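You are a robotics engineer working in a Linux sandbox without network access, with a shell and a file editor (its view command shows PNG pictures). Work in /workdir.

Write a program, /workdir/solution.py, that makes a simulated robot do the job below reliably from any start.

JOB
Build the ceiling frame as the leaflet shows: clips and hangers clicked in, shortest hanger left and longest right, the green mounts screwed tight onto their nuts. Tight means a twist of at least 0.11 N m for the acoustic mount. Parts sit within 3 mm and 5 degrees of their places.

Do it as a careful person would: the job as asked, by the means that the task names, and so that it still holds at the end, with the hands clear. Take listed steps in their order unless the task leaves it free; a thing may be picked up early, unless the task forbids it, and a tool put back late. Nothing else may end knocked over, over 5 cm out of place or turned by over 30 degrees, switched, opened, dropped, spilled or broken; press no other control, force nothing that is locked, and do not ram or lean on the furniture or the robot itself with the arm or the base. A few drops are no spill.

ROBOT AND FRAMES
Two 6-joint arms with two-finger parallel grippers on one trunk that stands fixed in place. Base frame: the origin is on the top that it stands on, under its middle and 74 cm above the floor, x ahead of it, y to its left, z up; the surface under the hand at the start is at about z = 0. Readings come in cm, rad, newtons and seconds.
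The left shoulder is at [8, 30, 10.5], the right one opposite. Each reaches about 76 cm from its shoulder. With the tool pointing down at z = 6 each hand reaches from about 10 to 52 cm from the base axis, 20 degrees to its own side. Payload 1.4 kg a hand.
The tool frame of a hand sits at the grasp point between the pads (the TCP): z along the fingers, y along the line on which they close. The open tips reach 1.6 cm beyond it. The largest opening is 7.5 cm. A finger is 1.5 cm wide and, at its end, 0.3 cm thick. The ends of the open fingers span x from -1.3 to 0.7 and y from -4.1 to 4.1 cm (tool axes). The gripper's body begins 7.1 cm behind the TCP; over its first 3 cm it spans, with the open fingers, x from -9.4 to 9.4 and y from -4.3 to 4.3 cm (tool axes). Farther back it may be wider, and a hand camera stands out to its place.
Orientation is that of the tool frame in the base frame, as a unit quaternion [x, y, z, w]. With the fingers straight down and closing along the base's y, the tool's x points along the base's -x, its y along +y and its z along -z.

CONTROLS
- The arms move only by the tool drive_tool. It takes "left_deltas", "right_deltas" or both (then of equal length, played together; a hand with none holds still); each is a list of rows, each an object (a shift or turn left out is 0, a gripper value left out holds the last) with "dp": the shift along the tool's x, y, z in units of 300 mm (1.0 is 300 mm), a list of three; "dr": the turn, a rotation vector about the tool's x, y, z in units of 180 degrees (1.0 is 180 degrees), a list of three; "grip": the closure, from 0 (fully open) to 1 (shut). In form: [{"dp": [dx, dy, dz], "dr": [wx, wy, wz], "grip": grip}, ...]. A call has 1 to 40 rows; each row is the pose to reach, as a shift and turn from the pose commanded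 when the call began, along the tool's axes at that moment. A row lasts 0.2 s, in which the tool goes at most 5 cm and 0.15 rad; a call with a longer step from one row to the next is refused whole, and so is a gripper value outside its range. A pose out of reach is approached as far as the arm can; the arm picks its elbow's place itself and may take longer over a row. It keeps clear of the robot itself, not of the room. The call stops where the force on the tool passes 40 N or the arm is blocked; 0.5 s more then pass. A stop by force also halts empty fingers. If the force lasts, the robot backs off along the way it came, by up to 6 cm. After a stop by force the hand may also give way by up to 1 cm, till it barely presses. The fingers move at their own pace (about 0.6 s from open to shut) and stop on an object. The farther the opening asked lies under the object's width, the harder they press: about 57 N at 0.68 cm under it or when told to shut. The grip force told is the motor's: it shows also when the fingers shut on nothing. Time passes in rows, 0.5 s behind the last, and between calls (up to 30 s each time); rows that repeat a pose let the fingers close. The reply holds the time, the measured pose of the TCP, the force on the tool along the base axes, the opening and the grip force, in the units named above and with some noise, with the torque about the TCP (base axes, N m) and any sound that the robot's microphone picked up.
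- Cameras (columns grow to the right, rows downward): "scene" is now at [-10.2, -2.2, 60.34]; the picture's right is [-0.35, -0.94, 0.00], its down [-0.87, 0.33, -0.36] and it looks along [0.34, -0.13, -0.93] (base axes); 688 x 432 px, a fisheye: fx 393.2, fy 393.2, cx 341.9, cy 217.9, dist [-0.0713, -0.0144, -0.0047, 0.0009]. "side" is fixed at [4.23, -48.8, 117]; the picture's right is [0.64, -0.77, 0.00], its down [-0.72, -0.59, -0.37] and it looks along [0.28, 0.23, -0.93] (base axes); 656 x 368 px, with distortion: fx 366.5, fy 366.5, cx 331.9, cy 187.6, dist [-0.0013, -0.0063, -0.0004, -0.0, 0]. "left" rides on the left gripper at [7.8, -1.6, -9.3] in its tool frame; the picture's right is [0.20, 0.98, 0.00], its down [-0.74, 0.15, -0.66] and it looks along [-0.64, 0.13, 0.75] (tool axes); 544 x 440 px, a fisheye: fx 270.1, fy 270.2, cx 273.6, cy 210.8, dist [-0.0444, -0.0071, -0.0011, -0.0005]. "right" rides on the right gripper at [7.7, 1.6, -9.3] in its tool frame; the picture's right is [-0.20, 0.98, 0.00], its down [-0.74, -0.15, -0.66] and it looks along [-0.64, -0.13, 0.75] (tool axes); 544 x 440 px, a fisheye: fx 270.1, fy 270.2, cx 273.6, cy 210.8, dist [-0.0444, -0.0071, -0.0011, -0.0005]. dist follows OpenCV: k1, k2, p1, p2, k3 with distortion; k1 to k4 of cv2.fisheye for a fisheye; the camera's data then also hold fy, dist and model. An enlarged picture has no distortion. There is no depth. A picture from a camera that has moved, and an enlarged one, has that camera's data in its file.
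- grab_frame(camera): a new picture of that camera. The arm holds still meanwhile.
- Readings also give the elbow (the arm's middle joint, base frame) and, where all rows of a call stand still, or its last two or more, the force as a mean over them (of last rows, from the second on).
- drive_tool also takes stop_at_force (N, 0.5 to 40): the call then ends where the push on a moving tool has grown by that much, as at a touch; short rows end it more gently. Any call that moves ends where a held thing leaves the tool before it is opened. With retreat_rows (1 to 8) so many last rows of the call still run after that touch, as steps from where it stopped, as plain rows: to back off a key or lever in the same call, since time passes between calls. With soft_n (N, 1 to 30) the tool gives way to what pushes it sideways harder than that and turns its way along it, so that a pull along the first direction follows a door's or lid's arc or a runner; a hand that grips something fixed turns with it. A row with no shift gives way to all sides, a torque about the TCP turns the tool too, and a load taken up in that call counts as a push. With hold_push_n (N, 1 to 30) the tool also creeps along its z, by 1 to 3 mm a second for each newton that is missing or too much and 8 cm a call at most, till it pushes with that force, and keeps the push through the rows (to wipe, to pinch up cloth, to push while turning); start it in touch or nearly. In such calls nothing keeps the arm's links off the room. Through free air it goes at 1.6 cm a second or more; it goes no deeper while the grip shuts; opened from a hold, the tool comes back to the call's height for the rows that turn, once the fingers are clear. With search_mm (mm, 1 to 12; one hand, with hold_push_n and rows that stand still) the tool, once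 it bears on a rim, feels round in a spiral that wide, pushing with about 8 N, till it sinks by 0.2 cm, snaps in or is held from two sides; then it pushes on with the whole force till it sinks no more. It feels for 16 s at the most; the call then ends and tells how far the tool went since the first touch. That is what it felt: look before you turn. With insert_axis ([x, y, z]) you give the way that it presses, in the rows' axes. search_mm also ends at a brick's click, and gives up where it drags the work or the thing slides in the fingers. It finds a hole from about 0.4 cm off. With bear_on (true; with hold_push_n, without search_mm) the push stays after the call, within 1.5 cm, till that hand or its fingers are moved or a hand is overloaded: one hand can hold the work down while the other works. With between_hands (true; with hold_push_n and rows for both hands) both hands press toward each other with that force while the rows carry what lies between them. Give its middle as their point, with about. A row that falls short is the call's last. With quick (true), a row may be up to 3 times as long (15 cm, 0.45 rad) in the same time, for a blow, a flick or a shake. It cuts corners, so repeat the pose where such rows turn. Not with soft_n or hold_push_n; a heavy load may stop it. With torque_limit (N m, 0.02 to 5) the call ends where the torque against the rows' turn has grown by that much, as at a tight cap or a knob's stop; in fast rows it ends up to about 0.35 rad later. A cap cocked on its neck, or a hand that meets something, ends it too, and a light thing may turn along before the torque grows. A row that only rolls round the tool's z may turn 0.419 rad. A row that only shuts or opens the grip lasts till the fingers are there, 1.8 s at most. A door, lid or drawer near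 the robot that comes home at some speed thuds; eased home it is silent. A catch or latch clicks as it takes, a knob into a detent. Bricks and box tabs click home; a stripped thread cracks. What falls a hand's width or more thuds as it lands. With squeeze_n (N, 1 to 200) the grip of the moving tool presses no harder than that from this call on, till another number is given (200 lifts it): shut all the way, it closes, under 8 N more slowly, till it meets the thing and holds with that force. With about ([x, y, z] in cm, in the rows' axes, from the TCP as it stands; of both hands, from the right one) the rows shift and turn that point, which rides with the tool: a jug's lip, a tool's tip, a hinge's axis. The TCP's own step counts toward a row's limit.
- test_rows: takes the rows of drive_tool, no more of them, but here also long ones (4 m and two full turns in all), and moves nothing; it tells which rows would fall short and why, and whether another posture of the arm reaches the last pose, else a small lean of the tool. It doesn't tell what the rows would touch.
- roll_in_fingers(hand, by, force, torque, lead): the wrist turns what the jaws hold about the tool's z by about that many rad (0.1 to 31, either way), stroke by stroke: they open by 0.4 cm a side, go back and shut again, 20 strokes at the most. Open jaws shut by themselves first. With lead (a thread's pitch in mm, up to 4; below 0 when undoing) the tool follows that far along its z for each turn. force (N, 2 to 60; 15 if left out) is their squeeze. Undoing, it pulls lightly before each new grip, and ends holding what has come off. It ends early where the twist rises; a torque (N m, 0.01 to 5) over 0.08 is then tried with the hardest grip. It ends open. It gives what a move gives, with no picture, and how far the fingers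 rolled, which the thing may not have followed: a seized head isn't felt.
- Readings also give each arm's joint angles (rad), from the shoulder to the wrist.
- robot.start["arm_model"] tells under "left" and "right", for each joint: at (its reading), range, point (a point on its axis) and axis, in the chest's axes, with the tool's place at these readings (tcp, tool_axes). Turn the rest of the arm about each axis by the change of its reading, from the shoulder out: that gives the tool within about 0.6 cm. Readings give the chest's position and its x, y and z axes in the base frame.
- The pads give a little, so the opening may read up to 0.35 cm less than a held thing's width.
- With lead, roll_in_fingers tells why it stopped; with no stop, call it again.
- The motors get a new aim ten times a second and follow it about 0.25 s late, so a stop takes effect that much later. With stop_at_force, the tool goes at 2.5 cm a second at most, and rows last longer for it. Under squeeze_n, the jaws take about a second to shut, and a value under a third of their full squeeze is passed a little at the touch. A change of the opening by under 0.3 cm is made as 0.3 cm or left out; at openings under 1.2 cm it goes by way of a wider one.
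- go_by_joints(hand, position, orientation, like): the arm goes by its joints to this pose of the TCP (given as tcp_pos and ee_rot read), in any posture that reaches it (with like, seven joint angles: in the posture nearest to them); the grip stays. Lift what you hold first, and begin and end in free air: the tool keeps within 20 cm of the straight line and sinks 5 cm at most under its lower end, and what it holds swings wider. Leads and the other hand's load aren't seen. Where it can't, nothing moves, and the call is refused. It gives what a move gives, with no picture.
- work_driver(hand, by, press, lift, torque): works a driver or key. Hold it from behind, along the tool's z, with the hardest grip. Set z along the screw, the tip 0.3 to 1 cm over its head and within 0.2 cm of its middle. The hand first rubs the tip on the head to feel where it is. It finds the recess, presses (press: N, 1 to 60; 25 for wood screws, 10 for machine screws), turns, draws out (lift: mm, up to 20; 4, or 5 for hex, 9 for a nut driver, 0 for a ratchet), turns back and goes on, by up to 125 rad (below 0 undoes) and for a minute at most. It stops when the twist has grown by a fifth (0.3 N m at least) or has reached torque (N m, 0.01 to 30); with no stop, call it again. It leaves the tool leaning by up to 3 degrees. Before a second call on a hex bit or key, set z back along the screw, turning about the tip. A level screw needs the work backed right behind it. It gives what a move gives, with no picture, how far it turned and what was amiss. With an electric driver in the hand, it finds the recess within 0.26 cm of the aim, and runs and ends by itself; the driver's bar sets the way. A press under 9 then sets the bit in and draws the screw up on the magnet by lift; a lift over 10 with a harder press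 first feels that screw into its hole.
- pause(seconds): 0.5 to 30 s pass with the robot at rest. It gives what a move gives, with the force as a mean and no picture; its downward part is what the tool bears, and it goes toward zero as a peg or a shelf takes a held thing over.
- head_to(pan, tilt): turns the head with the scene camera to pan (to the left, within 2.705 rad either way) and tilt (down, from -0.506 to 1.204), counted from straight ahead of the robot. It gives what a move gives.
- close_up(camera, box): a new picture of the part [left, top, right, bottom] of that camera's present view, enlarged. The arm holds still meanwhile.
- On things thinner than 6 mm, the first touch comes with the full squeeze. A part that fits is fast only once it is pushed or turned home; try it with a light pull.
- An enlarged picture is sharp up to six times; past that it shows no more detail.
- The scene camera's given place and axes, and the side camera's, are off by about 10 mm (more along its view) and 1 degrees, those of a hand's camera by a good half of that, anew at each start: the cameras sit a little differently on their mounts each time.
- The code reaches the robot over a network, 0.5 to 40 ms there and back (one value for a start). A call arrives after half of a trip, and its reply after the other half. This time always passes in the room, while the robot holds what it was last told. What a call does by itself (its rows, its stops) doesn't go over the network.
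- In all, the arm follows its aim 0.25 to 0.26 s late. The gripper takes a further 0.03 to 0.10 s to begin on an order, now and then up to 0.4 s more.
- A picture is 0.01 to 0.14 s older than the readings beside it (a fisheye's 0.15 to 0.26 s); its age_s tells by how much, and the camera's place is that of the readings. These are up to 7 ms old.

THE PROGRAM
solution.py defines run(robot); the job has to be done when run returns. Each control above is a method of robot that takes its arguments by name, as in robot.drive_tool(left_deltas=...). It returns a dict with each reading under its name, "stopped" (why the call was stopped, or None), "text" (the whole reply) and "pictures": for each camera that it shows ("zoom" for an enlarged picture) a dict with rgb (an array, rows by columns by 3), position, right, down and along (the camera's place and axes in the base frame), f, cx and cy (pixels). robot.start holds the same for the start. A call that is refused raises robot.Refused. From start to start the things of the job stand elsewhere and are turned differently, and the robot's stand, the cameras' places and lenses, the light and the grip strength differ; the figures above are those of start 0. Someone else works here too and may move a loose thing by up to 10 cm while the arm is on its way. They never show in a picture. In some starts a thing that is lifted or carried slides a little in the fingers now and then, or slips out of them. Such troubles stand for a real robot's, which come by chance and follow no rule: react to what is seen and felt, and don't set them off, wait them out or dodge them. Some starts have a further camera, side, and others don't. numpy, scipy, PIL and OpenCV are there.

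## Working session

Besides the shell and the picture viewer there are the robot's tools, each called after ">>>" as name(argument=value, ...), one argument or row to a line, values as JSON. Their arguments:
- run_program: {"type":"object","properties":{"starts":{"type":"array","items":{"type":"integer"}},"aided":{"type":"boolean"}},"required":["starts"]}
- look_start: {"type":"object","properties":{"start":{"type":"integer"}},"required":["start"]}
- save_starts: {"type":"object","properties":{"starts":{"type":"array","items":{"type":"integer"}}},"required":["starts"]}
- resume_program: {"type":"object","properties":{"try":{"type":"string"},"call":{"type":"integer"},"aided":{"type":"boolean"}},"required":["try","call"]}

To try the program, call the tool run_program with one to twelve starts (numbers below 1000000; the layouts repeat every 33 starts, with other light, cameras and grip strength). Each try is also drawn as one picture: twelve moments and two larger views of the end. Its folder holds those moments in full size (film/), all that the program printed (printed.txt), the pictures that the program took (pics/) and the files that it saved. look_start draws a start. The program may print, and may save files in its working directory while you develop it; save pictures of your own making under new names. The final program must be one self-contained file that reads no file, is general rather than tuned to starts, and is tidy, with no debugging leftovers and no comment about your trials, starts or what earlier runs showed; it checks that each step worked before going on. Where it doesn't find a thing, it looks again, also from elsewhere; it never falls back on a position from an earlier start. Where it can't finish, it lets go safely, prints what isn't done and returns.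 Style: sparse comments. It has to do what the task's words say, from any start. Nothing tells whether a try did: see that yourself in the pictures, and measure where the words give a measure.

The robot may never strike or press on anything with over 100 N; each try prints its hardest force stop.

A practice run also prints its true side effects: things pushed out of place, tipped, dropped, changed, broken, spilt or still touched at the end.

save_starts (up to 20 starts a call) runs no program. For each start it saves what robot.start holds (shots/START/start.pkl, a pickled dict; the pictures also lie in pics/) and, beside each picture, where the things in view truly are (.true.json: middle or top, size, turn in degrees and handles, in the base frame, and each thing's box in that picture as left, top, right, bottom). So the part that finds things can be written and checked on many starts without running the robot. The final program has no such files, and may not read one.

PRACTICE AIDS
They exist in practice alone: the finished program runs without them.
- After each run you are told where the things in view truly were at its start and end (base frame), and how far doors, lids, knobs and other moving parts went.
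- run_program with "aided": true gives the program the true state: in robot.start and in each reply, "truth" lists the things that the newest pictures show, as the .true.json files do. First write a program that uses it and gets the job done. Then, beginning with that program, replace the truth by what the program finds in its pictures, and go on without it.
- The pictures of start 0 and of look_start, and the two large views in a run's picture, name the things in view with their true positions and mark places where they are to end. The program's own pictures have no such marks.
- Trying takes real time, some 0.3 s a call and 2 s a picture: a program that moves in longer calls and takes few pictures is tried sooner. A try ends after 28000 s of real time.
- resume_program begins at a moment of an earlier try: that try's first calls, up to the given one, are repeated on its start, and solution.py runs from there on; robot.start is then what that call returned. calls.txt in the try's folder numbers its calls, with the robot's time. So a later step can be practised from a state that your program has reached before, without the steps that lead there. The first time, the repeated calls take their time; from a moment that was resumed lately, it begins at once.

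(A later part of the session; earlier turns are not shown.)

```bash
cd /workdir && cat src/00_geometry.py src/10_models.py
```

```text
"""Builds the ceiling frame: channels, clips, hangers and mounts, in the leaflet's order.

Lengths are in cm. Poses are 4x4 matrices; twists are (shift, rotation vector).
"""
import itertools

import cv2
import numpy as np
from scipy.spatial.transform import Rotation

DEG = np.pi / 180


class Trouble(Exception):
    """A step did not work."""


class Blocked(Trouble):
    """The hand has met something on its way."""


class Lost(Trouble):
    """A part is no longer where it was known to be."""

    def __init__(self, part):
        super().__init__(f'the {part.kind.name} is gone')
        part.lost = True


# ---------------------------------------------------------------- geometry

def shift(x=0.0, y=0.0, z=0.0):
    T = np.eye(4)
    T[:3, 3] = x, y, z
    return T


def turn(axis, angle):
    """Rotation about x, y or z by an angle, or by an array of angles."""
    i = 'xyz'.index(axis)
    j, k = (i + 1) % 3, (i + 2) % 3
    T = np.zeros(np.shape(angle) + (4, 4))
    T[..., i, i] = T[..., 3, 3] = 1
    T[..., j, j] = T[..., k, k] = np.cos(angle)
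    T[..., k, j] = np.sin(angle)
    T[..., j, k] = -T[..., k, j]
    return T


def inv(T):
    out = np.zeros_like(T)
    out[..., :3, :3] = np.swapaxes(T[..., :3, :3], -1, -2)
    out[..., :3, 3:] = -out[..., :3, :3] @ T[..., :3, 3:]
    out[..., 3, 3] = 1
    return out


def apply(T, points):
    return np.asarray(points) @ np.swapaxes(T[..., :3, :3], -1, -2) + T[..., None, :3, 3]


def twist(x):
    x = np.asarray(x, float)
    T = np.zeros(x.shape[:-1] + (4, 4))
    T[..., :3, :3] = Rotation.from_rotvec(x[..., 3:]).as_matrix()
    T[..., :3, 3] = x[..., :3]
    T[..., 3, 3] = 1
    return T


def untwist(T):
    return np.concatenate([T[..., :3, 3], Rotation.from_matrix(T[..., :3, :3]).as_rotvec()], -1)


def adjoint(T):
    """Takes a small twist in the frame T to the frame that T is given in."""
    R = T[:3, :3]
    return np.block([[R, np.cross(T[:3, 3], R.T).T], [np.zeros((3, 3)), R]])


def moved(cov, T):
    A = adjoint(T)
    return A @ cov @ A.T


def spread(shifts, degrees):
    """Covariance of a twist."""
    return np.diag(np.r_[np.broadcast_to(shifts, 3), np.broadcast_to(degrees, 3) * DEG] ** 2)


def gap(A, B):
    """Distance and angle (degrees) between two poses."""
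    x = untwist(inv(A) @ B)
    return np.linalg.norm(x[..., :3], axis=-1), np.linalg.norm(x[..., 3:], axis=-1) / DEG


def heading(T):
    return np.arctan2(T[1, 0] - T[0, 1], T[0, 0] + T[1, 1])


def flat(x, y, yaw):
    return shift(x, y) @ turn('z', yaw)


def rectangle(x0, x1, y0, y1, z, inset=0.0):
    x0, x1 = min(x0, x1) + inset, max(x0, x1) - inset
    y0, y1 = min(y0, y1) + inset, max(y0, y1) - inset
    return np.array([(x0, y0, z), (x1, y0, z), (x1, y1, z), (x0, y1, z)])


def circle(r, z, n=24):
    a = np.arange(n) * 2 * np.pi / n
    return np.c_[r * np.cos(a), r * np.sin(a), np.full(n, z)]


def box(x0, x1, y0, y1, z0, z1):
    return np.array([rectangle(x0, x1, y0, y1, z0), rectangle(x0, x1, y0, y1, z1)])


def cylinder(r, z0, z1, n=24):
    return np.array([circle(r, z0, n), circle(r, z1, n)])


class Shape:
    """A body made of convex solids, each a stack of rings of corners; telltale weighs what sets it apart."""

    def __init__(self, solids, telltale=lambda x, y, z: np.isfinite(x)):
        self.solids, self.telltale = solids, telltale
        starts, ends, faces1, faces2, planes = [], [], [], [], []
        for S in solids:
            rings, n, _ = S.shape
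            nxt = np.roll(S, -1, 1)
            sides = np.cross(nxt[1:] - S[:-1], S[1:] - nxt[:-1]).reshape(-1, 3)
            caps = [np.cross(S[i] - S[i].mean(0), nxt[i] - S[i].mean(0)).sum(0) for i in (0, -1)]
            normals = np.vstack([sides, caps])
            at = np.vstack([S[:-1].reshape(-1, 3), S[0, 0], S[-1, 0]])
            normals /= np.linalg.norm(normals, axis=1, keepdims=True)
            normals *= np.sign(((at - S.mean((0, 1))) * normals).sum(1))[:, None]
            planes.append(np.c_[normals, (normals * at).sum(1)])
            sides = normals[:-2].reshape(rings - 1, n, 3)
            bands = np.concatenate([np.tile(normals[-2], (1, n, 1)), sides, np.tile(normals[-1], (1, n, 1))])
            starts += [S, S[:-1]]
            ends += [nxt, S[1:]]
            faces1 += [bands[:-1], sides]
            faces2 += [bands[1:], np.roll(sides, 1, 1)]
        self.starts, self.ends, self.faces1, self.faces2 = (
            np.vstack([a.reshape(-1, 3) for a in group]) for group in (starts, ends, faces1, faces2))
        self.smooth = (self.faces1 * self.faces2).sum(1) > 0.93
        self.planes = np.vstack(planes)
        self.first = np.cumsum([0] + [len(p) for p in planes[:-1]])
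        self.low, self.high = self.starts.min(0), self.starts.max(0)
        self.middle = (self.low + self.high) / 2
        self.radius = np.linalg.norm(self.high - self.middle)

    def emphasis(self, points):
        """Weights that give the telltale points up to half of the say."""
        marks = self.telltale(*points.T)
        return np.where(marks, marks * np.clip((marks == 0).sum() / (marks.sum() + 1), 1, 10), 1)

    def placed(self, T):
        return [apply(T, S) for S in self.solids]

    def hides(self, eye, points, slack=0.0):
        """Which points lie behind the body, grown by slack, as seen from eye."""
        rays = points - eye
        length = np.linalg.norm(rays, axis=1)
        hidden = np.linalg.norm(np.cross(rays, self.middle - eye), axis=1) < (self.radius + slack) * length
        if hidden.any():
            rate = (self.planes[:, :3] @ rays[hidden].T).astype('f4') + np.float32(1e-9)
            t = (self.planes[:, 3:] - self.planes[:, :3] @ eye[:, None] + slack - 0.004).astype('f4') / rate
            enter = np.maximum.reduceat(np.where(rate < 0, t, 0), self.first)
            leave = np.minimum.reduceat(np.where(rate < 0, 9, t), self.first)
            hidden[hidden] = (enter < np.minimum(leave, 1 - 0.03 / length[hidden])).any(0)
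        return hidden

    def edge_points(self, eye, step):
        """Edge numbers and fractions along them of points that face eye, about step rad apart."""
        sight = eye - (self.starts + self.ends) / 2
        far = np.linalg.norm(sight, axis=1)
        sight /= far[:, None]
        c1, c2 = (self.faces1 * sight).sum(1), (self.faces2 * sight).sum(1)
        shown = np.where(self.smooth, c1 * c2 < 0, np.maximum(c1, c2) > 0.05)
        n = np.linalg.norm(np.cross(self.ends - self.starts, sight), axis=1) / far / step
        n = np.where(shown & (n > 0.3), np.clip(n, 1, 150), 0).astype(int)
        edge = np.repeat(np.arange(len(n)), n)
        return edge, (np.arange(len(edge)) - np.repeat(np.cumsum(n) - n, n) + 0.5) / n[edge]

    def at(self, edge, fraction):
        return self.starts[edge] + fraction[:, None] * (self.ends[edge] - self.starts[edge])
# ---------------------------------------------------------------- the things

SIDES = (1, -1)
ROWS = (10.5, 0.0, -10.5)
COLUMNS = (7.2, -7.2)
UPRIGHT, DOWN = np.eye(4), turn('y', np.pi)


def jig_shape():
    def block(x0, x1, y0, y1, top):
        return np.array([rectangle(x0, x1, y0, y1, 1.2), rectangle(x0, x1, y0, y1, top - 0.3),
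                         rectangle(x0, x1, y0, y1, top, 0.3)])

    def pocket(end, top):
        return Shape([block(end, end + 1.34, -3.71, 3.71, top)]
                     + [block(end - 1.26, end, 2.41 * s, 3.71 * s, top) for s in SIDES])

    solids = [box(-13.5, 13.5, -17, 17, 0, 1.2)]
    for s in SIDES:
        for y in ROWS:
            solids += pocket(11.56, 4.1).placed(flat(0, y, (1 - s) * np.pi / 2))
        for x in COLUMNS:
            solids += pocket(15.06, 2.3).placed(flat(x, 0, s * np.pi / 2))
        solids += [cylinder(0.37, 1.2, 1.22, 16) + [12.3 * s, 15.8 * t, 0] for t in SIDES]
    return Shape(solids)


def channel_shape(length, tabs):
    a = length / 2
    solids = [box(-a, a, -2.35, 2.35, 0, 0.08)]
    for s in SIDES:
        solids += [box(-a, a, 2.27 * s, 2.35 * s, 0.08, 1.72), box(-a, a, 1.75 * s, 2.35 * s, 1.72, 1.8)]
        if tabs:
            solids.append(np.array([rectangle(x * s, 1.68 * s, -1.2, 1.2, z)
                                    for x, z in ((1.35, 0.08), (1.35, 0.45), (1.6, 0.75))]))
    return Shape(solids, lambda x, y, z: (np.abs(x) > a - 0.01) | (np.abs(y) < 1.3))


def clip_shape():
    solids = [box(-2.7, 2.7, -2.11, 2.11, 2.84, 3.07), cylinder(0.36, 3.07, 3.09, 16)]
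    for s in SIDES:
        solids.append(box(2.45 * s, 2.7 * s, -2.11, 2.11, 1.1, 2.84))
        solids.append(np.array([rectangle(2.45 * s, 2.7 * s, -y, y, z)
                                for y, z in ((1.27, 0), (1.715, 0.42), (1.715, 1.1))]))
    return Shape(solids)


def hanger_shape(length):
    return Shape([np.array([rectangle(-1.3, 1.3, -1.7, 1.7, 0, 0.36), rectangle(-1.3, 1.3, -1.7, 1.7, 0.4)]),
                  box(-1.3, 1.3, 1.46, 1.7, 0.4, 2.82), box(-1.3, 1.3, -1.46, -1.7, 0.4, 2.82),
                  box(-1.3, 1.3, -1.7, 1.7, 2.82, 3.08), cylinder(0.575, 3.08, 3.58, 6),
                  cylinder(0.575, length - 1.57, length - 1.07, 6),
                  np.array([circle(0.27, 3.58), circle(0.27, length - 0.12), circle(0.19, length)])],
                 lambda x, y, z: (z > 4) * (1 + ((z > length - 0.13) | (np.hypot(x, y) > 0.4))))


def mount_shape():
    return Shape([cylinder(1.58, 0, 0.3), cylinder(1.45, 0.3, 2.6), cylinder(1.9, 2.6, 2.9),
                  cylinder(0.38, 2.9, 2.92, 16)])


def finger_shape(opening):
    def ring(z, thick, side):
        u = (1.6 - z) / 6.4
        back, inner = -0.7 - 5.8 * u, -0.05 + 0.36 * u
        corners = ((0.6, inner), (back, inner), (back, (inner + thick) / 2), (0.6, thick))
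        return [(x, side * (opening / 2 + y), z) for x, y in corners]

    levels = ((1.6, 0.27), (-1.02, 0.736), (-4.8, 2.33))
    return Shape([np.array([ring(*a, s), ring(*b, s)]) for s in SIDES for a, b in zip(levels, levels[1:])])


def hand_balls(opening, side):
    """The gripper and its camera as balls (x, y, z, radius) in the tool frame."""
    finger = [(0.45, 1.45, 0.16), (-0.6, 1.45, 0.16), (0.35, 0.4, 0.27), (-1.55, 0.4, 0.25), (0.25, -1, 0.4),
              (-1.3, -1, 0.35), (-2.7, -1, 0.3), (-0.2, -2.8, 0.8), (-2.2, -2.8, 0.65), (-4.1, -2.8, 0.5),
              (-0.6, -5, 1.25), (-3.2, -5, 1.0), (-5.9, -5, 0.8), (-8.3, -5.8, 1.0)]
    return np.array([(x, s * (opening / 2 + r), z, r) for x, z, r in finger for s in SIDES]
                    + [(x, y, -8.6, 2.0) for x in (-1.2, -7.6) for y in (-3.2, 0, 3.2)]
                    + [(-4.4, 0, -12, 3.6), (3.5, -0.8 * side, -12.5, 1.6), (8.4, -1.7 * side, -9.8, 2.3)])


class Grasp:
    """A tool pose in a part's frame. A final one serves to fit the part, a rough one only to shift it."""

    def __init__(self, pose, width, final, price):
        self.pose, self.width, self.final, self.price = pose, width, final, price
        self.rough = price >= 2


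def pinches(point, width, headings, leans, depth, final=(), price=0.0, cants=(0,), tilt=UPRIGHT):
    """Grasps with the middle of the fingertips depth past point; a positive lean lowers the camera."""
    return [Grasp(shift(*point) @ inv(tilt) @ turn('z', h * DEG) @ turn('x', cant * DEG) @ turn('y', -lean * DEG)
                  @ DOWN @ shift(z=depth - 1.6), width, lean in final, price + abs(cant) / 20)
            for h in headings for lean in leans for cant in cants]


class Kind:
    """A sort of part. Its odd rests and grasps are for when it has fallen; least is the score of a true sighting."""

    def __init__(self, name, shape, least, entry, symmetry, tilts, grasps, odd_tilts=(), odd_grasps=(), boxes=None):
        self.name, self.shape, self.least, self.entry = name, shape, least, entry
        self.alike = turn('z', np.arange(symmetry) * 2 * np.pi / symmetry)
        self.rests = [self.rest(tilt) for tilt in tilts]
        self.all_rests = self.rests + [self.rest(tilt) for tilt in odd_tilts]
        self.grasps, self.all_grasps = grasps, grasps + list(odd_grasps)
        self.boxes = np.array(boxes or [(shape.low, shape.high)], float)
        self.family = [self]
        balls = []
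        for low, high in self.boxes:
            r = min((high - low).min() / 2, 1.0)
            grid = [np.linspace(a + r, b - r, int(np.ceil((b - a - 2 * r) / 2.5)) + 1) for a, b in zip(low, high)]
            balls += [(*p, r) for p in itertools.product(*grid)]
        self.balls = np.array(balls)

    def rest(self, tilt):
        """The pose in which the part, turned so, lies on the table with its middle over the origin."""
        middle = apply(tilt, [self.shape.middle])[0]
        return shift(-middle[0], -middle[1], -apply(tilt, self.shape.starts)[:, 2].min()) @ tilt

    def tumbles(self):
        """Tilts that come near to every way in which the part may lie on uneven ground."""
        leans = np.arange(0, 23 if self in CHANNELS else 181, 22.5) * DEG
        return [turn('y', lean) @ turn('z', roll) for lean in leans for roll in np.linspace(
            0, np.pi, 1 if self is MOUNT else max(2 * round(4 * np.sin(lean)), 1), endpoint=False)]


def channel_kind(name, length):
    grasps = []
    for lean, s in itertools.product(range(-24, 41, 8), SIDES):
        height, way = 0.7 + 0.6 * abs(np.sin(lean * DEG)), ([90 - 90 * s], [lean], 0)
        for x in (0, 3, -3, 6, -6):
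            grasps += pinches((x - 0.9 * s, 0, height), 4.7, *way, final=[lean], price=abs(x) / 4)
        for x, y in itertools.product((3.5, -3.5), (2.05, -2.05)):
            grasps += pinches((x - 0.9 * s, y, height + 0.1), 0.6, *way, price=2)
    return Kind(name, channel_shape(length, length < 25), 0.42, 1.1, 2, [UPRIGHT], grasps)


def clip_kind():
    grasps = pinches((0, 0, 2.1), 5.4, (90, 270), range(-36, 55, 6), 0.5, final=range(-30, 43))
    grasps += pinches((0, 0, 2.95), 4.2, (0, 180), range(-36, 61, 6), 0.7)
    grasps += pinches((0, 0, 2.4), 5.4, (70, 90, 110, 250, 270, 290), (40, 46, 52), 0.5, price=2, cants=CANTS)
    odd = pinches((0, 0, 1.8), 5.4, (90, 270), range(60, 320, 8), 0.5, price=0.3)
    for s in SIDES:
        odd += pinches((2.57 * s, 0, 1.7), 4.2, (0, 180), range(0, 360, 8), 0.5, price=0.5)
    return Kind('clip', clip_shape(), 0.44, 2.9, 2, [UPRIGHT], grasps,
                [DOWN, turn('x', np.pi / 2), turn('y', np.pi / 2)], odd)


def hanger_kind(name, length, droop, hold, width):
    lying, on_wall = turn('y', (90 + droop) * DEG), turn('y', (90 + 1.45 * droop) * DEG) @ turn('z', np.pi / 2)
    grasps = pinches((0, 0, length - 1.3), 1.0, (0, 180), range(-30, 43, 6), 0.6, final=range(-30, 43))
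    grasps += pinches((0, 0, hold), width, (0, 180), range(52, 141, 8), 0.4)
    grasps += pinches((-0.4, 0, 1.8), 3.4, (0, 180), range(-24, 49, 8), 0.4, price=2, tilt=lying)
    grasps += pinches((-0.9, 0, 1.6), 4.0, [h for h in range(0, 360, 30) if h % 180], range(16, 49, 8), 0.4,
                      price=3, tilt=lying)
    odd = pinches((0, 0, hold), width, (60, 90, 120, 240, 270, 300), range(4, 141, 8), 0.4, price=0.3)
    odd += pinches((0, 0, 1.7), 3.4, (0, 180), range(48, 313, 12), 0.4, price=0.6)
    odd += pinches((0, 0, 2.9), 2.6, (90, 270), [*range(48, 133, 12), *range(228, 313, 12)], 0.4, price=0.6)
    boxes = [((-1.3, -1.7, 0), (1.3, 1.7, 3.1)), ((-0.5, -0.5, 3.1), (0.5, 0.5, length))]
    return Kind(name, hanger_shape(length), 0.32, 1.75, 2, [lying, UPRIGHT], grasps, [on_wall], odd, boxes)


def mount_kind():
    grasps = pinches((0, 0, 2.75), 3.8, range(0, 360, 15), range(0, 57, 8), 0.8, final=range(41))
    grasps += pinches((0, 0, 2.5), 3.8, range(0, 360, 8), (46, 52), 0.7, price=2, cants=CANTS)
    odd = pinches((0, 0, 2.75), 3.8, (0, 180), [*range(64, 137, 8), *range(-136, -23, 8)], 0.6, price=0.3)
    odd += pinches((0, 0, 0.15), 3.16, range(0, 360, 15), range(-180, -123, 8), 0.6, price=0.3)
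    odd += pinches((0, 0, 0.15), 3.16, range(0, 360, 15), (132, 140, 148), 0.6, price=0.3)
    return Kind('mount', mount_shape(), 0.42, 1.0, 24, [UPRIGHT], grasps, [DOWN, turn('y', 83 * DEG)], odd)


CANTS = (0, 20, -20)
CHANNELS = LONG, SHORT = channel_kind('long channel', 30), channel_kind('short channel', 23)
CLIP, MOUNT = clip_kind(), mount_kind()
HANGERS = [hanger_kind('short hanger', 7.5, 0, 6.2, 1.0), hanger_kind('medium hanger', 9.5, 0, 8.2, 1.0),
           hanger_kind('long hanger', 11.5, 6, 7.0, 0.58)]
LONG.family = SHORT.family = CHANNELS
HANGERS[0].family = HANGERS[1].family = HANGERS[2].family = HANGERS
JIG = jig_shape()
LEAFLET = Shape([box(0, 0.3, -21.15, 21.15, 0, 30.2)])

# The places in the jig's frame, step by step
STEPS = [[(LONG, shift(x, 0, 1.2) @ turn('z', np.pi / 2)) for x in COLUMNS],
         [(SHORT, shift(0, y, 3.0)) for y in ROWS],
         [(CLIP, shift(x, y, 1.9) @ turn('z', np.pi / 2)) for x in COLUMNS for y in ROWS],
         *[[(kind, shift(0, y, 3.08))] for kind, y in zip(HANGERS, ROWS)],
         [(MOUNT, shift(0, y, 2.01 + kind.shape.high[2])) for kind, y in zip(HANGERS, ROWS)]]
```

```bash
cd /workdir && cat src/20_vision.py src/30_kinematics.py
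```

```text
# ---------------------------------------------------------------- vision

class View:
    """An undistorted picture. Poses here are those of a body in the camera's frame."""

    def __init__(self, picture):
        self.rgb = picture['rgb']
        self.f = picture['f']
        self.centre = np.array([picture['cx'], picture['cy']])
        self.given = camera_pose(picture)
        self.log = cv2.GaussianBlur(np.log(self.rgb.astype('f4') + 25), (0, 0), 0.8)
        self.edges = self.field = None

    def pixels(self, Q):
        return Q[..., :2] / np.maximum(Q[..., 2:], 0.1) * self.f + self.centre

    def inside(self, uv, margin=3):
        return ((uv > margin) & (uv < np.array(self.rgb.shape[1::-1]) - 1 - margin)).all(-1)

    def on_plane(self, camera, uv, z):
        rays = np.c_[(uv - self.centre) / self.f, np.ones(len(uv))] @ camera[:3, :3].T
        return camera[:2, 3] + rays[:, :2] * ((z - camera[2, 3]) / np.minimum(rays[:, 2:], -1e-3))

    def edge_pixels(self):
        """Pixels on edges, and the direction across each."""
        if self.edges is None:
            gx, gy = (cv2.Sobel(self.log, cv2.CV_32F, d, 1 - d) / 4 for d in (1, 0))
            a, b, c = (gx * gx).sum(2), (gy * gy).sum(2), (gx * gy).sum(2)
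            angle = 0.5 * np.arctan2(2 * c, a - b)
            size = 1000 * np.sqrt(0.5 * (a + b + np.hypot(a - b, 2 * c)))
            found = cv2.Canny((size * np.cos(angle)).astype('i2'), (size * np.sin(angle)).astype('i2'),
                              50, 90, L2gradient=True)
            v, u = np.nonzero(found)
            self.edges = np.c_[u, v], angle[v, u]
        return self.edges

    def disregard(self, shape, T):
        """Forgets the edge pixels that lie along a body's edges."""
        _, known, across = self.outline(shape, T, step=1.5)
        far = edge_distances(np.round(known[:, ::-1]).astype(int), np.arctan2(across[:, 1], across[:, 0]),
                             self.rgb.shape[:2])
        uv, angle = self.edge_pixels()
        keep = far[sector_of(angle), uv[:, 1], uv[:, 0]] > 2.5
        self.edges, self.field = (uv[keep], angle[keep]), None

    def outline(self, shape, T, cover=(), step=6):
        """The body's visible edge points, their pixels and the picture's direction across them."""
        edge, fraction = shape.edge_points(inv(T)[:3, 3], step / self.f)
        Q = apply(T, shape.at(edge, fraction))
        keep = (Q[:, 2] > 1) & self.inside(self.pixels(Q))
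        for other, place, slack in list(cover) + [(shape, T, 0)]:
            back = inv(place)
            keep[keep] = ~other.hides(back[:3, 3], apply(back, Q[keep]), slack)
        edge, fraction = edge[keep], fraction[keep]
        uv = self.pixels(Q[keep])
        along = self.pixels(apply(T, shape.at(edge, fraction + 1e-3))) - uv
        along /= np.linalg.norm(along, axis=1, keepdims=True) + 1e-12
        return shape.at(edge, fraction), uv, along[:, ::-1] * [1, -1]

    def crossings(self, uv, across, reach):
        """Offsets and weights of the strongest edges along short lines through uv."""
        steps = np.arange(-reach - 2, reach + 3)
        profile = 0
        for side in (-2, 0, 2):
            at = ((uv + side * across[:, ::-1] * [1, -1])[:, None] + steps[:, None] * across[:, None]).astype('f4')
            profile += cv2.remap(self.log, at[..., 0], at[..., 1], cv2.INTER_LINEAR,
                                 borderMode=cv2.BORDER_REPLICATE) / 3
        slope = np.linalg.norm(profile[:, 2:] - profile[:, :-2], axis=2)
        a, b, c = slope[:, :-2], slope[:, 1:-1], slope[:, 2:]
        strength = np.where((b >= a) & (b > c), b, 0)
        offset = steps[2:-2] + 0.5 * (a - c) / np.minimum(a - 2 * b + c, -1e-6)
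        best = np.argsort(-strength, 1)[:, :6]
        strength = np.take_along_axis(strength, best, 1)
        return np.take_along_axis(offset, best, 1), (strength / (strength + 0.08)) ** 2

    def fit(self, shape, prior, cov, cover=(), start=None, reach=8):
        """Draws the body's edges onto the picture's, given its likely pose and the spread of that."""
        T = prior if start is None else start
        stiffness = np.linalg.inv(cov)
        for reach in (reach, max(reach // 2, 4), 3):
            points, uv, across = self.outline(shape, T, cover)
            if len(points) < 12:
                return Fit(prior, np.zeros((6, 6)), 0.0, 0, 0.0, 0.0)
            offsets, strengths = self.crossings(uv, across, reach)
            for width in np.geomspace(reach / 2, max(reach / 6, 0.8), 6):
                Q = apply(T, points)
                errors = offsets - ((self.pixels(Q) - uv) * across).sum(1)[:, None]
                votes = strengths * np.exp(-0.5 * (errors / width) ** 2)
                total = votes.sum(1)
                weight = total / (total + 0.15) * np.minimum(2 * total, 1)
                error = (votes * errors).sum(1) / (total + 1e-9)
                g = np.c_[across, -(across * Q[:, :2]).sum(1) / Q[:, 2]] * (self.f / Q[:, 2:]) @ T[:3, :3]
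                J = np.c_[g, np.cross(points, g)]
                weighted = J.T * weight / max(1.2, width) ** 2
                away = untwist(inv(prior) @ T)
                T = T @ twist(np.linalg.solve(weighted @ J + stiffness, weighted @ error - stiffness @ away))
        return Fit(T, weighted @ J, np.average(weight, weights=shape.emphasis(points)), len(points),
                   shape.telltale(*points.T) @ (weight - 0.25), np.sqrt(away @ stiffness @ away))

    def search(self, shape, prior, cov, cover=(), seed=0):
        """Tries many poses round the likely one and keeps that whose edges lie best."""
        points, _, across = self.outline(shape, prior, cover)
        if len(points) < 12:
            return prior
        if self.field is None:
            uv, angle = self.edge_pixels()
            self.field = edge_distances(uv[:, ::-1], angle, self.rgb.shape[:2])
        random = np.random.default_rng(seed)
        some = np.argsort(random.random(len(points)) / shape.emphasis(points))[:200]
        points, emphasis = points[some].astype('f4'), shape.emphasis(points[some])
        sector = sector_of(np.arctan2(across[some, 1], across[some, 0]))
        root = np.linalg.cholesky(cov).T
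        tries = random.normal(size=(2000, 6))
        for width, keep, jitter in ((8, 80, .4), (6, 50, .25), (4, 30, .15), (3, 20, .08), (2, 1, 0)):
            uv = self.pixels(apply((prior @ twist(tries @ root)).astype('f4'), points))
            u, v = np.clip(uv + 0.5, 0, np.array(self.rgb.shape[1::-1]) - 1).astype(int).transpose(2, 0, 1)
            score = np.where(self.inside(uv, 0), np.exp(-self.field[sector, v, u] / width), 0.25)
            score = score @ emphasis / emphasis.sum()
            tries = tries[np.argsort(0.002 * (tries ** 2).sum(1) - score)[:keep]]
            tries = np.vstack([tries, np.repeat(tries, 800 // keep, 0)
                               + jitter * random.normal(size=(800 // keep * keep, 6))])
        return prior @ twist(tries[0] @ root)

    def locate(self, shape, prior, cov, cover=(), searches=2):
        starts = [prior] + [self.search(shape, prior, cov, cover, seed) for seed in range(searches)]
        fits = [self.fit(shape, prior, cov, cover, start) for start in starts]
        return max(fits, key=lambda fit: fit.score - 0.002 * fit.surprise ** 2)


class Fit:
    def __init__(self, pose, information, score, count, proof, surprise):
        self.pose, self.information = pose, information
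        self.score, self.count, self.proof, self.surprise = score, count, proof, surprise


def camera_pose(picture):
    U, _, V = np.linalg.svd(np.stack([picture['right'], picture['down'], picture['along']], 1))
    T = shift(*picture['position'])
    T[:3, :3] = U @ V
    return T


def sector_of(angle):
    return np.round(angle / np.pi * 12).astype(int) % 12


def edge_distances(cells, angle, size):
    """For each of twelve directions, the distance from each cell to an edge that runs so."""
    layers = []
    for k in range(12):
        near = np.abs((angle - k * np.pi / 12 + np.pi / 2) % np.pi - np.pi / 2) < 14 * DEG
        empty = np.ones(size, 'u1')
        empty[tuple(cells[near].T)] = 0
        layers.append(np.minimum(cv2.distanceTransform(empty, cv2.DIST_L2, 3), 99))
    return np.array(layers)


class Scan:
    """Slides the outlines of bodies, as seen from above, over a picture of the table."""
    CELL = 0.25

    def __init__(self, view, camera, area):
        self.view, self.camera = view, camera
        self.corner = np.array(area[::2], float)
        self.size = ((np.array(area[1::2]) - self.corner) / self.CELL).astype(int)
        self.levels = {}

    def level(self, z):
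        if z not in self.levels:
            uv, angle = self.view.edge_pixels()
            at = self.view.on_plane(self.camera, uv, z)
            along = self.view.on_plane(self.camera, uv + np.c_[-np.sin(angle), np.cos(angle)], z) - at
            cells = np.round((at - self.corner) / self.CELL).astype(int)
            keep = ((cells >= 0) & (cells < self.size)).all(1)
            far = edge_distances(cells[keep], np.arctan2(along[keep, 1], along[keep, 0]), self.size)
            near = np.exp(-0.5 * (far * self.CELL / 0.3) ** 2)
            self.levels[z] = near * (1 - 0.5 * np.roll(near, 6, 0))
        return self.levels[z]

    def best(self, shape, yaws, count):
        """The scores and poses of the likeliest spots for a shape that stands over the origin."""
        eye = np.array([0, 0, 300.0])
        edge, fraction = shape.edge_points(eye, shape.radius / 8 / 300)
        points, along = shape.at(edge, fraction), (shape.ends - shape.starts)[edge]
        keep = ~shape.hides(eye, points) & (np.abs(along[:, 2]) < 0.3 * np.linalg.norm(along, axis=1))
        some = np.random.default_rng(0).permutation(np.flatnonzero(keep))[:90]
        points, direction = points[some], np.arctan2(along[some, 1], along[some, 0])
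        layers = [self.level(round(z / 0.3) * 0.3) for z in points[:, 2]]
        best, best_yaw = np.zeros(self.size, 'f4'), np.zeros(self.size, 'f4')
        for yaw in yaws:
            total = np.zeros(self.size, 'f4')
            cells = np.round(apply(turn('z', yaw), points)[:, :2] / self.CELL).astype(int)
            for (i, j), layer, sector in zip(cells, layers, sector_of(direction + yaw)):
                total[max(-i, 0):-i if i > 0 else None, max(-j, 0):-j if j > 0 else None] += layer[
                    sector, max(i, 0):i if i < 0 else None, max(j, 0):j if j < 0 else None]
            best_yaw[total > best] = yaw
            best = np.maximum(best, total)
        peaks = np.argwhere((best >= cv2.dilate(best, np.ones((11, 11)))) & (best > 0.25 * len(points)))
        peaks = sorted(map(tuple, peaks), key=lambda cell: -best[cell])[:count]
        return [(best[cell] / len(points), flat(*(self.corner + np.array(cell) * self.CELL), best_yaw[cell]))
                for cell in peaks]
# ---------------------------------------------------------------- kinematics

JOINT_AXES = 'zyyyxz'
LINKS = [shift(2, 0, 10.5), shift(z=26.4), shift(z=25.22), shift(z=7.41), shift(), shift(4.39, 0, 16.62)]
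LOW = np.array([-2.5, -1.53, 0.1, -1.29, -1.53, -2.055])
HIGH = np.array([2.5, 2.05, 2.8, 1.776, 1.53, 2.055])
STIFFNESS = np.array([80, 80, 80, 10, 10, 10.0])  # N m / rad


def chain(base, q):
    """The frame behind each joint, and last the tool's."""
    frames, T = [], base
    for i, axis in enumerate(JOINT_AXES):
        frames.append(T @ turn(axis, q[..., i]))
        T = frames[-1] @ LINKS[i]
    return frames + [T]


def joints(base, tool):
    """Joint angles for tool poses; the elbow's angle is 0 where they are too far."""
    W = inv(base) @ tool @ inv(LINKS[5])
    x, y, z = np.moveaxis(W[..., :3, 3], -1, 0)
    swing = np.arctan2(y, x)
    W = turn('z', -swing) @ W
    pitch = np.arctan2(W[..., 0, 2], W[..., 2, 2]) % (2 * np.pi)
    lean = -np.arcsin(np.clip(W[..., 1, 2], -1, 1))
    roll = np.arctan2(W[..., 1, 0], W[..., 1, 1])
    out, up = np.hypot(x, y) - 2 - 7.41 * np.sin(pitch), z - 10.5 - 7.41 * np.cos(pitch)
    elbow = np.arccos(np.clip((out ** 2 + up ** 2 - 26.4 ** 2 - 25.22 ** 2) / (2 * 26.4 * 25.22), -1, 1))
    shoulder = np.arctan2(out, up) - np.arctan2(25.22 * np.sin(elbow), 26.4 + 25.22 * np.cos(elbow))
    return np.stack([swing, shoulder, elbow, pitch - shoulder - elbow, lean, roll], -1)


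def room_in_joints(q):
    return np.minimum(q - LOW, HIGH - q).min(-1)


def gravity_torques(q):
    frames = chain(np.eye(4), q)
    at = [T[..., :3, 3] for T in frames]
    weights = [(1, 1.4, (at[1] + at[2]) / 2), (2, 1.0, (at[2] + at[3]) / 2), (3, 0.45, at[4]),
               (5, 0.9, apply(frames[6], [[-3, 0, -10]])[..., 0, :])]
    return np.stack([
        sum((frames[j][..., :3, 'xyz'.index(axis)] * np.cross(where - at[j], [0, 0, -0.0981 * mass])).sum(-1)
            for last, mass, where in weights if last >= j)
        for j, axis in enumerate(JOINT_AXES)], -1)


class Calibration:
    """Learns, from where a camera finds itself to be, how it differs from what is read."""

    def __init__(self, model, mean, sigma, noise):
        self.model, self.noise = model, noise
        self.mean, self.stiffness = np.array(mean, float), np.diag(np.asarray(sigma, float) ** -2)
        self.values, self.cov = self.mean.copy(), np.linalg.inv(self.stiffness)
        self.readings, self.poses, self.roots = [], [], []

    def slopes(self, readings):
        poses = self.model(self.values, readings)
        steps = 1e-5 * np.eye(len(self.values))
        return poses, np.stack([untwist(inv(poses) @ self.model(self.values + s, readings)) / 1e-5 for s in steps], -1)

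    def predict(self, reading):
        """The camera's pose, and the covariance of that in its own frame."""
        poses, J = self.slopes(reading[None])
        return poses[0], J[0] @ self.cov @ J[0].T + self.noise

    def fix(self, which, mean, information):
        self.mean[which] = self.values[which] = mean
        self.stiffness[which, which] = information
        self.update()

    def add(self, reading, pose, information):
        information = np.linalg.solve(np.eye(6) + information @ self.noise, information)
        size, axes = np.linalg.eigh((information + information.T) / 2)
        self.readings.append(reading)
        self.poses.append(pose)
        self.roots.append((axes * np.sqrt(np.maximum(size, 0))).T)
        self.update()

    def update(self):
        self.cov = np.linalg.inv(self.stiffness)
        readings, seen, roots = np.array(self.readings), np.array(self.poses), np.array(self.roots)
        for _ in range(2 if self.poses else 0):
            poses, J = self.slopes(readings)
            error = (roots @ untwist(inv(poses) @ seen)[..., None])[..., 0]
            trust = 1 / (1 + (error ** 2).sum(1) / 25) if len(seen) > 8 else np.ones(len(seen))
            J = roots @ J
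            self.cov = np.linalg.inv(np.einsum('n,nia,nib->ab', trust, J, J) + self.stiffness)
            self.values += self.cov @ (np.einsum('n,nia,ni->a', trust, J, error)
                                       - self.stiffness @ (self.values - self.mean))
```

```bash
cd /workdir && cat src/40_arm.py
```

```text
# ---------------------------------------------------------------- the robot

class Link:
    """Passes calls on to the robot and keeps its last readings."""

    def __init__(self, robot):
        self.robot = robot
        self.start = self.readings = robot.start
        self.snaps = 0

    def __call__(self, name, **arguments):
        try:
            reply = getattr(self.robot, name)(**arguments)
        except self.robot.Refused as refusal:
            raise Trouble(f'{name} was refused: {refusal}')
        if 'left_tcp_pos' in reply:
            self.readings = reply
        self.snaps += 'snap' in reply['text']
        return reply

    def picture(self, camera, points, least, most=170):
        """An enlarged picture that takes in points (camera frame), 2 * least to 2 * most pixels wide."""
        lens = self.start['pictures'][camera]
        points = np.array(points, float)
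        off = np.linalg.norm(points[:, :2], axis=1, keepdims=True) + 1e-9
        angle = np.arctan2(off, points[:, 2:])
        size = np.array(lens['rgb'].shape[1::-1])
        uv = points[:, :2] / off * lens['f'] * angle * (1 - 0.05 * angle ** 2) + [lens['cx'], lens['cy']]
        shown = ((uv > 0) & (uv < size)).all(1)
        uv = uv[shown] if shown.any() else uv.clip(0, size)
        low, high = uv.min(0), uv.max(0)
        half = int(np.clip((high - low).max() / 2 + 12, least, most))
        u, v = map(int, np.clip((low + high) / 2, half, size - half))
        reply = self('close_up', camera=camera, box=[u - half, v - half, u + half, v + half])
        return View(reply['pictures']['zoom'])


class Look:
    """A picture, with what is known of where its camera was and of what rides in front of it."""

    def __init__(self, view, calibration, reading, riders=()):
        self.view, self.calibration, self.reading = view, calibration, reading
        self.riders = list(riders)
        self.camera, self.cov = calibration.predict(reading)

    def cover(self, bodies):
        return self.riders + [(shape, inv(self.camera) @ pose, 0.1) for shape, pose in bodies]

    def shows(self, shape, pose, bodies=()):
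        """The share of a body's corners that is in the picture and not covered."""
        Q = apply(inv(self.camera) @ pose, shape.starts)
        free = (Q[:, 2] > 1) & self.view.inside(self.view.pixels(Q))
        for other, place, slack in self.cover(bodies):
            free[free] = ~other.hides(inv(place)[:3, 3], apply(inv(place), Q[free]), slack)
        return free.mean()

    def find(self, shape, pose, doubt, bodies=(), searches=1):
        prior = inv(self.camera) @ pose
        own = moved(self.cov, inv(prior))
        fit = self.view.locate(shape, prior, doubt + own, self.cover(bodies), searches)
        blame = own @ np.linalg.solve(doubt + own, untwist(inv(prior) @ fit.pose))
        fit.world = self.camera @ fit.pose @ twist(-blame)
        return fit

    def learn(self, fit, pose, doubt):
        A = adjoint(inv(fit.pose))
        information = np.linalg.solve(np.eye(6) + fit.information @ doubt, fit.information)
        self.calibration.add(self.reading, pose @ inv(fit.pose), A.T @ information @ A)
        self.camera, self.cov = self.calibration.predict(self.reading)

    def seen(self, fit):
        """The body's pose as this camera's arm has to aim at it."""
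        return self.camera @ fit.pose


class Head:
    def __init__(self, link):
        self.link = link
        sigma = np.r_[1, 1, 1.5, np.full(3, DEG), np.full(3, 0.3), np.full(3, 0.2 * DEG)]
        self.calibration = Calibration(lambda v, given: twist(v[6:]) @ given @ twist(v[:6]),
                                       np.zeros(12), sigma, spread(0.05, 0.05))

    def look_at(self, x, y, half=150):
        tilt = min(1.2, np.arctan2(62, np.hypot(x + 8, y)))
        self.link('head_to', pan=float(np.arctan2(y, x + 8)), tilt=float(tilt))
        view = self.link.picture('scene', [[0, 0, 1]], half, half)
        self.look = Look(view, self.calibration, view.given)
        return self.look

    def zoom(self, points):
        view = self.link.picture('scene', apply(inv(self.look.camera), points), 40)
        return Look(view, self.calibration, view.given)


class Arm:
    def __init__(self, link, name):
        self.link, self.name = link, name
        self.side = 1 if name == 'left' else -1
        self.base = shift(6, 30 * self.side)
        self.mount = inv(self.read_tool()) @ camera_pose(link.start['pictures'][name])
        self.held = None
        self.ready = False
        self.failed = []
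        # base shift and tilt, joint offsets, joint sag per N m, camera shift and turn
        mean = np.r_[0, 0, 0, np.r_[0, -0.6, 0, np.zeros(6), 0, 0.05, 0, 0.5, 1.0, 0] * DEG, np.zeros(6)]
        sigma = np.r_[1.5, 1.5, 0.6, np.r_[0.6, 0.6, 1.5, np.full(6, 2.2), 0.01, 0.06, 0.1, 0.3, 0.5, 0.5] * DEG,
                      0.45, 0.45, 0.9, np.full(3, 0.5 * DEG)]
        self.calibration = Calibration(self.camera_model, mean, sigma, spread(0.12, 0.25))

    def read(self, what):
        return self.link.readings[f'{self.name}_{what}']

    def read_tool(self):
        T = shift(*self.read('tcp_pos'))
        T[:3, :3] = Rotation.from_quat(self.read('ee_rot')).as_matrix()
        return T

    def q(self):
        return joints(self.base, self.read_tool())

    def frames(self, q, values=None):
        """Where the links truly are at the read angles q."""
        v = self.calibration.values if values is None else values
        return chain(self.base @ twist(v[:6]), q + v[6:12] + v[12:18] * gravity_torques(q))

    def camera_model(self, values, q):
        return self.frames(q, values)[-1] @ self.mount @ twist(values[18:])

    def tool(self):
        return self.frames(self.q())[-1]

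    def eye(self):
        """The camera's true pose in the tool frame."""
        return self.mount @ twist(self.calibration.values[18:])

    def solve(self, tool):
        """The read angles at which the tool truly has this pose."""
        v = self.calibration.values
        q = joints(self.base @ twist(v[:6]), tool) - v[6:12]
        return q - v[12:18] * gravity_torques(q)

    def drive(self, poses, opening=None, origin=None, **options):
        """Plays read poses as rows, counted from origin or else from where the tool is read to be."""
        origin = self.read_tool() if origin is None else origin
        for first in range(0, len(poses), 40):
            steps = untwist(inv(origin) @ poses[first:first + 40])
            rows = [{'dp': (x[:3] / 30).tolist(), 'dr': (x[3:] / np.pi).tolist()} for x in steps]
            if opening is not None:
                rows[0]['grip'] = float(np.clip(1 - opening / 7.5, 0, 1))
            reply = self.link('drive_tool', **{f'{self.name}_deltas': rows}, **options)
            if self.held and self.read('grip_width') < max(0.4 * self.held.width, 0.2):
                raise Lost(self.release())
            if reply['stopped']:
                break
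            origin = poses[first:first + 40][-1]
        return reply

    def follow(self, path, step=4.0, opening=None, **options):
        """Moves through read joint angles, step cm a row at most."""
        poses = chain(self.base, between(path, 0.01))[-1]
        distance, angle = gap(poses[:-1], poses[1:])
        run = np.r_[0, np.cumsum(np.maximum(distance / step, angle / min(7.0, 2.5 * step)))]
        marks = np.linspace(0, run[-1], int(run[-1]) + 2)[1:]
        marks = np.r_[marks[:-1], marks[-1] - 0.3 * marks[0], marks[-1]] if run[-1] > 1 else marks
        q = np.stack([np.interp(marks, run, column) for column in between(path, 0.01).T], 1)
        return self.drive(chain(self.base, q)[-1], opening, **options)

    def go(self, tool, step=1.5, opening=None, **options):
        """Goes straight toward a true pose."""
        here, aim = self.read_tool(), chain(self.base, self.solve(tool))[-1]
        distance, angle = gap(here, aim)
        rows = int(max(distance / step, angle / (3 * step))) + 1
        fractions = np.r_[np.arange(1, rows + 1) / rows, 1]
        return self.drive(here @ twist(np.outer(fractions, untwist(inv(here) @ aim))), opening, **options)

    def reach(self, tool, step=1.5, within=0.1):
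        """Goes to a true pose and corrects what the soft joints leave; tells whether it got there."""
        for _ in range(4):
            reply = self.go(tool, step)
            if self.ease() or reply['stopped']:
                raise Blocked(f'the {self.name} hand has met something')
            off = np.linalg.norm((self.tool() - tool)[:3, 3] * (1, 1, 0.5))
            if off < within or 'out of reach' in reply['text']:
                break
        return off < within + 0.15

    def trace(self, tools, opening=None, **options):
        """Plays true poses as rows."""
        return self.drive(chain(self.base, self.solve(np.array(tools)))[-1], opening, **options)

    def push(self, q, before, after):
        """Changes the downward force of the tool, which rests at q, by straining the soft joints."""
        frames = chain(self.base, q)
        levers = [T[:3, 'xyz'.index(axis)] @ np.cross(frames[6][:3, 3] - T[:3, 3], (0, 0, -0.01))
                  for T, axis in zip(frames, JOINT_AXES)]
        forces = np.r_[np.linspace(before, after, int(abs(after - before) / 2) + 2), after]
        poses = chain(self.base, q + np.outer(forces, levers / STIFFNESS))[-1]
        return self.drive(poses[1:], origin=poses[0])

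    def ease(self):
        """Takes back a push or pull that the tool is left with; tells whether there was one."""
        force = self.read('wrist_force')[2]
        if abs(force) > 7:
            self.push(self.q(), force, 0)
        return abs(force) > 7

    def feel_down(self, most):
        """Lowers the tool till it no longer follows, and eases off; tells whether it met something."""
        top, lag = self.read('tcp_pos')[2], 0
        while lag < 0.7 and top - self.read('tcp_pos')[2] < most:
            before = self.read_tool()
            self.drive(np.array([shift(z=-0.3) @ before] * 2))
            sunk = before[2, 3] - self.read('tcp_pos')[2]
            lag = lag + 0.3 - sunk if sunk < 0.15 else 0
        if lag >= 0.7:
            self.drive(np.array([shift(z=lag) @ self.read_tool()] * 2))
        return lag >= 0.7

    def feel_round(self, goal):
        """Feels for a hole, pushing straight down."""
        self.drive(np.array([self.read_tool()] * 2), hold_push_n=8, search_mm=4, insert_axis=(-goal[2, :3]).tolist())
        self.ease()

    def release(self):
        part, self.held = self.held, None
        part.pose, part.in_hand = self.tool() @ part.in_hand, None
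        return part

    def grip(self, opening, **options):
        self.drive(np.array([self.read_tool()] * 2), opening, **options)
        return self.read('grip_width')

    def look(self, points, least=100):
        """A picture of points, given as the arm would aim at them."""
        view = self.link.picture(self.name, apply(inv(self.tool() @ self.eye()), points), least, 200)
        riders = [(finger_shape(self.read('grip_width')), inv(self.eye()), 0.08),
                  (Shape([box(-9.4, 1, -6, 6, -9, -6.3)]), inv(self.eye()), 0)]
        return Look(view, self.calibration, joints(self.base, view.given @ inv(self.mount)), riders)

    def has_in_view(self, part):
        camera = self.tool() @ self.eye()
        x, y, z = apply(inv(camera), part.corners()).T
        sight = camera[:3, 3] - part.middle()
        return ((np.abs(x) < 0.9 * z) & (y > -0.8 * z) & (y < 0.15 * z)).all() and np.linalg.norm(sight) < 1.5 * sight[2]

    def find_fingers(self, earlier):
        """Measures the camera's place on the hand; it counts once two pictures agree."""
        view = self.link.picture(self.name, apply(inv(self.mount), [(0, 4, 2), (0, -4, 2), (0, 0, -2)]), 110)
        prior = spread((0.45, 0.45, 0.9), 0.5)
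        fit = view.locate(finger_shape(self.read('grip_width')), inv(self.mount), moved(prior, self.mount), (), 4)
        if fit.score > 0.3:
            for other in earlier:
                if gap(fit.pose, other)[0] < 0.08:
                    A = adjoint(inv(fit.pose))
                    mean = (untwist(inv(fit.pose @ self.mount)) + untwist(inv(other @ self.mount))) / 2
                    self.calibration.fix(slice(18, 24), mean, np.linalg.inv(prior) + A.T @ fit.information @ A)
                    return True
            earlier.append(fit.pose)
        return False

    def balls(self, q, opening, held=None):
        """Middles and radii of balls that fill the arm from its elbow on, and what it holds."""
        frames = self.frames(q)
        hand = hand_balls(opening, self.side)
        if held:
            hand = np.vstack([hand, np.c_[apply(held.in_hand, held.kind.balls[:, :3]), held.kind.balls[:, 3]]])
        elbow, wrist, end = (frames[i][..., None, :3, 3] for i in (2, 3, 4))
        links = [elbow + (wrist - elbow) * t for t in (0, 0.25, 0.5, 0.75, 1)] + [end]
        return np.concatenate(links + [apply(frames[-1], hand[:, :3])], -2), np.r_[np.full(6, 4.5), hand[:, 3]]

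    def silhouette(self):
        frames = self.frames(self.q())
        solids = Shape([cylinder(6, 0, 16, 8)]).placed(self.base)
        for i, length in ((1, 26.4), (2, 25.2), (3, 7.4), (5, 17)):
            solids += Shape([cylinder(5.5, -4, length + 2, 8)]).placed(frames[i])
        return Shape(solids + Shape([box(0, 10, -3.5, 3.5, -14, -8)]).placed(frames[6]))


def between(path, step):
    pieces = [np.linspace(a, b, int(np.abs(b - a).max() / step) + 2)[1:] for a, b in zip(path[:-1], path[1:])]
    return np.vstack([path[0]] + pieces)
```

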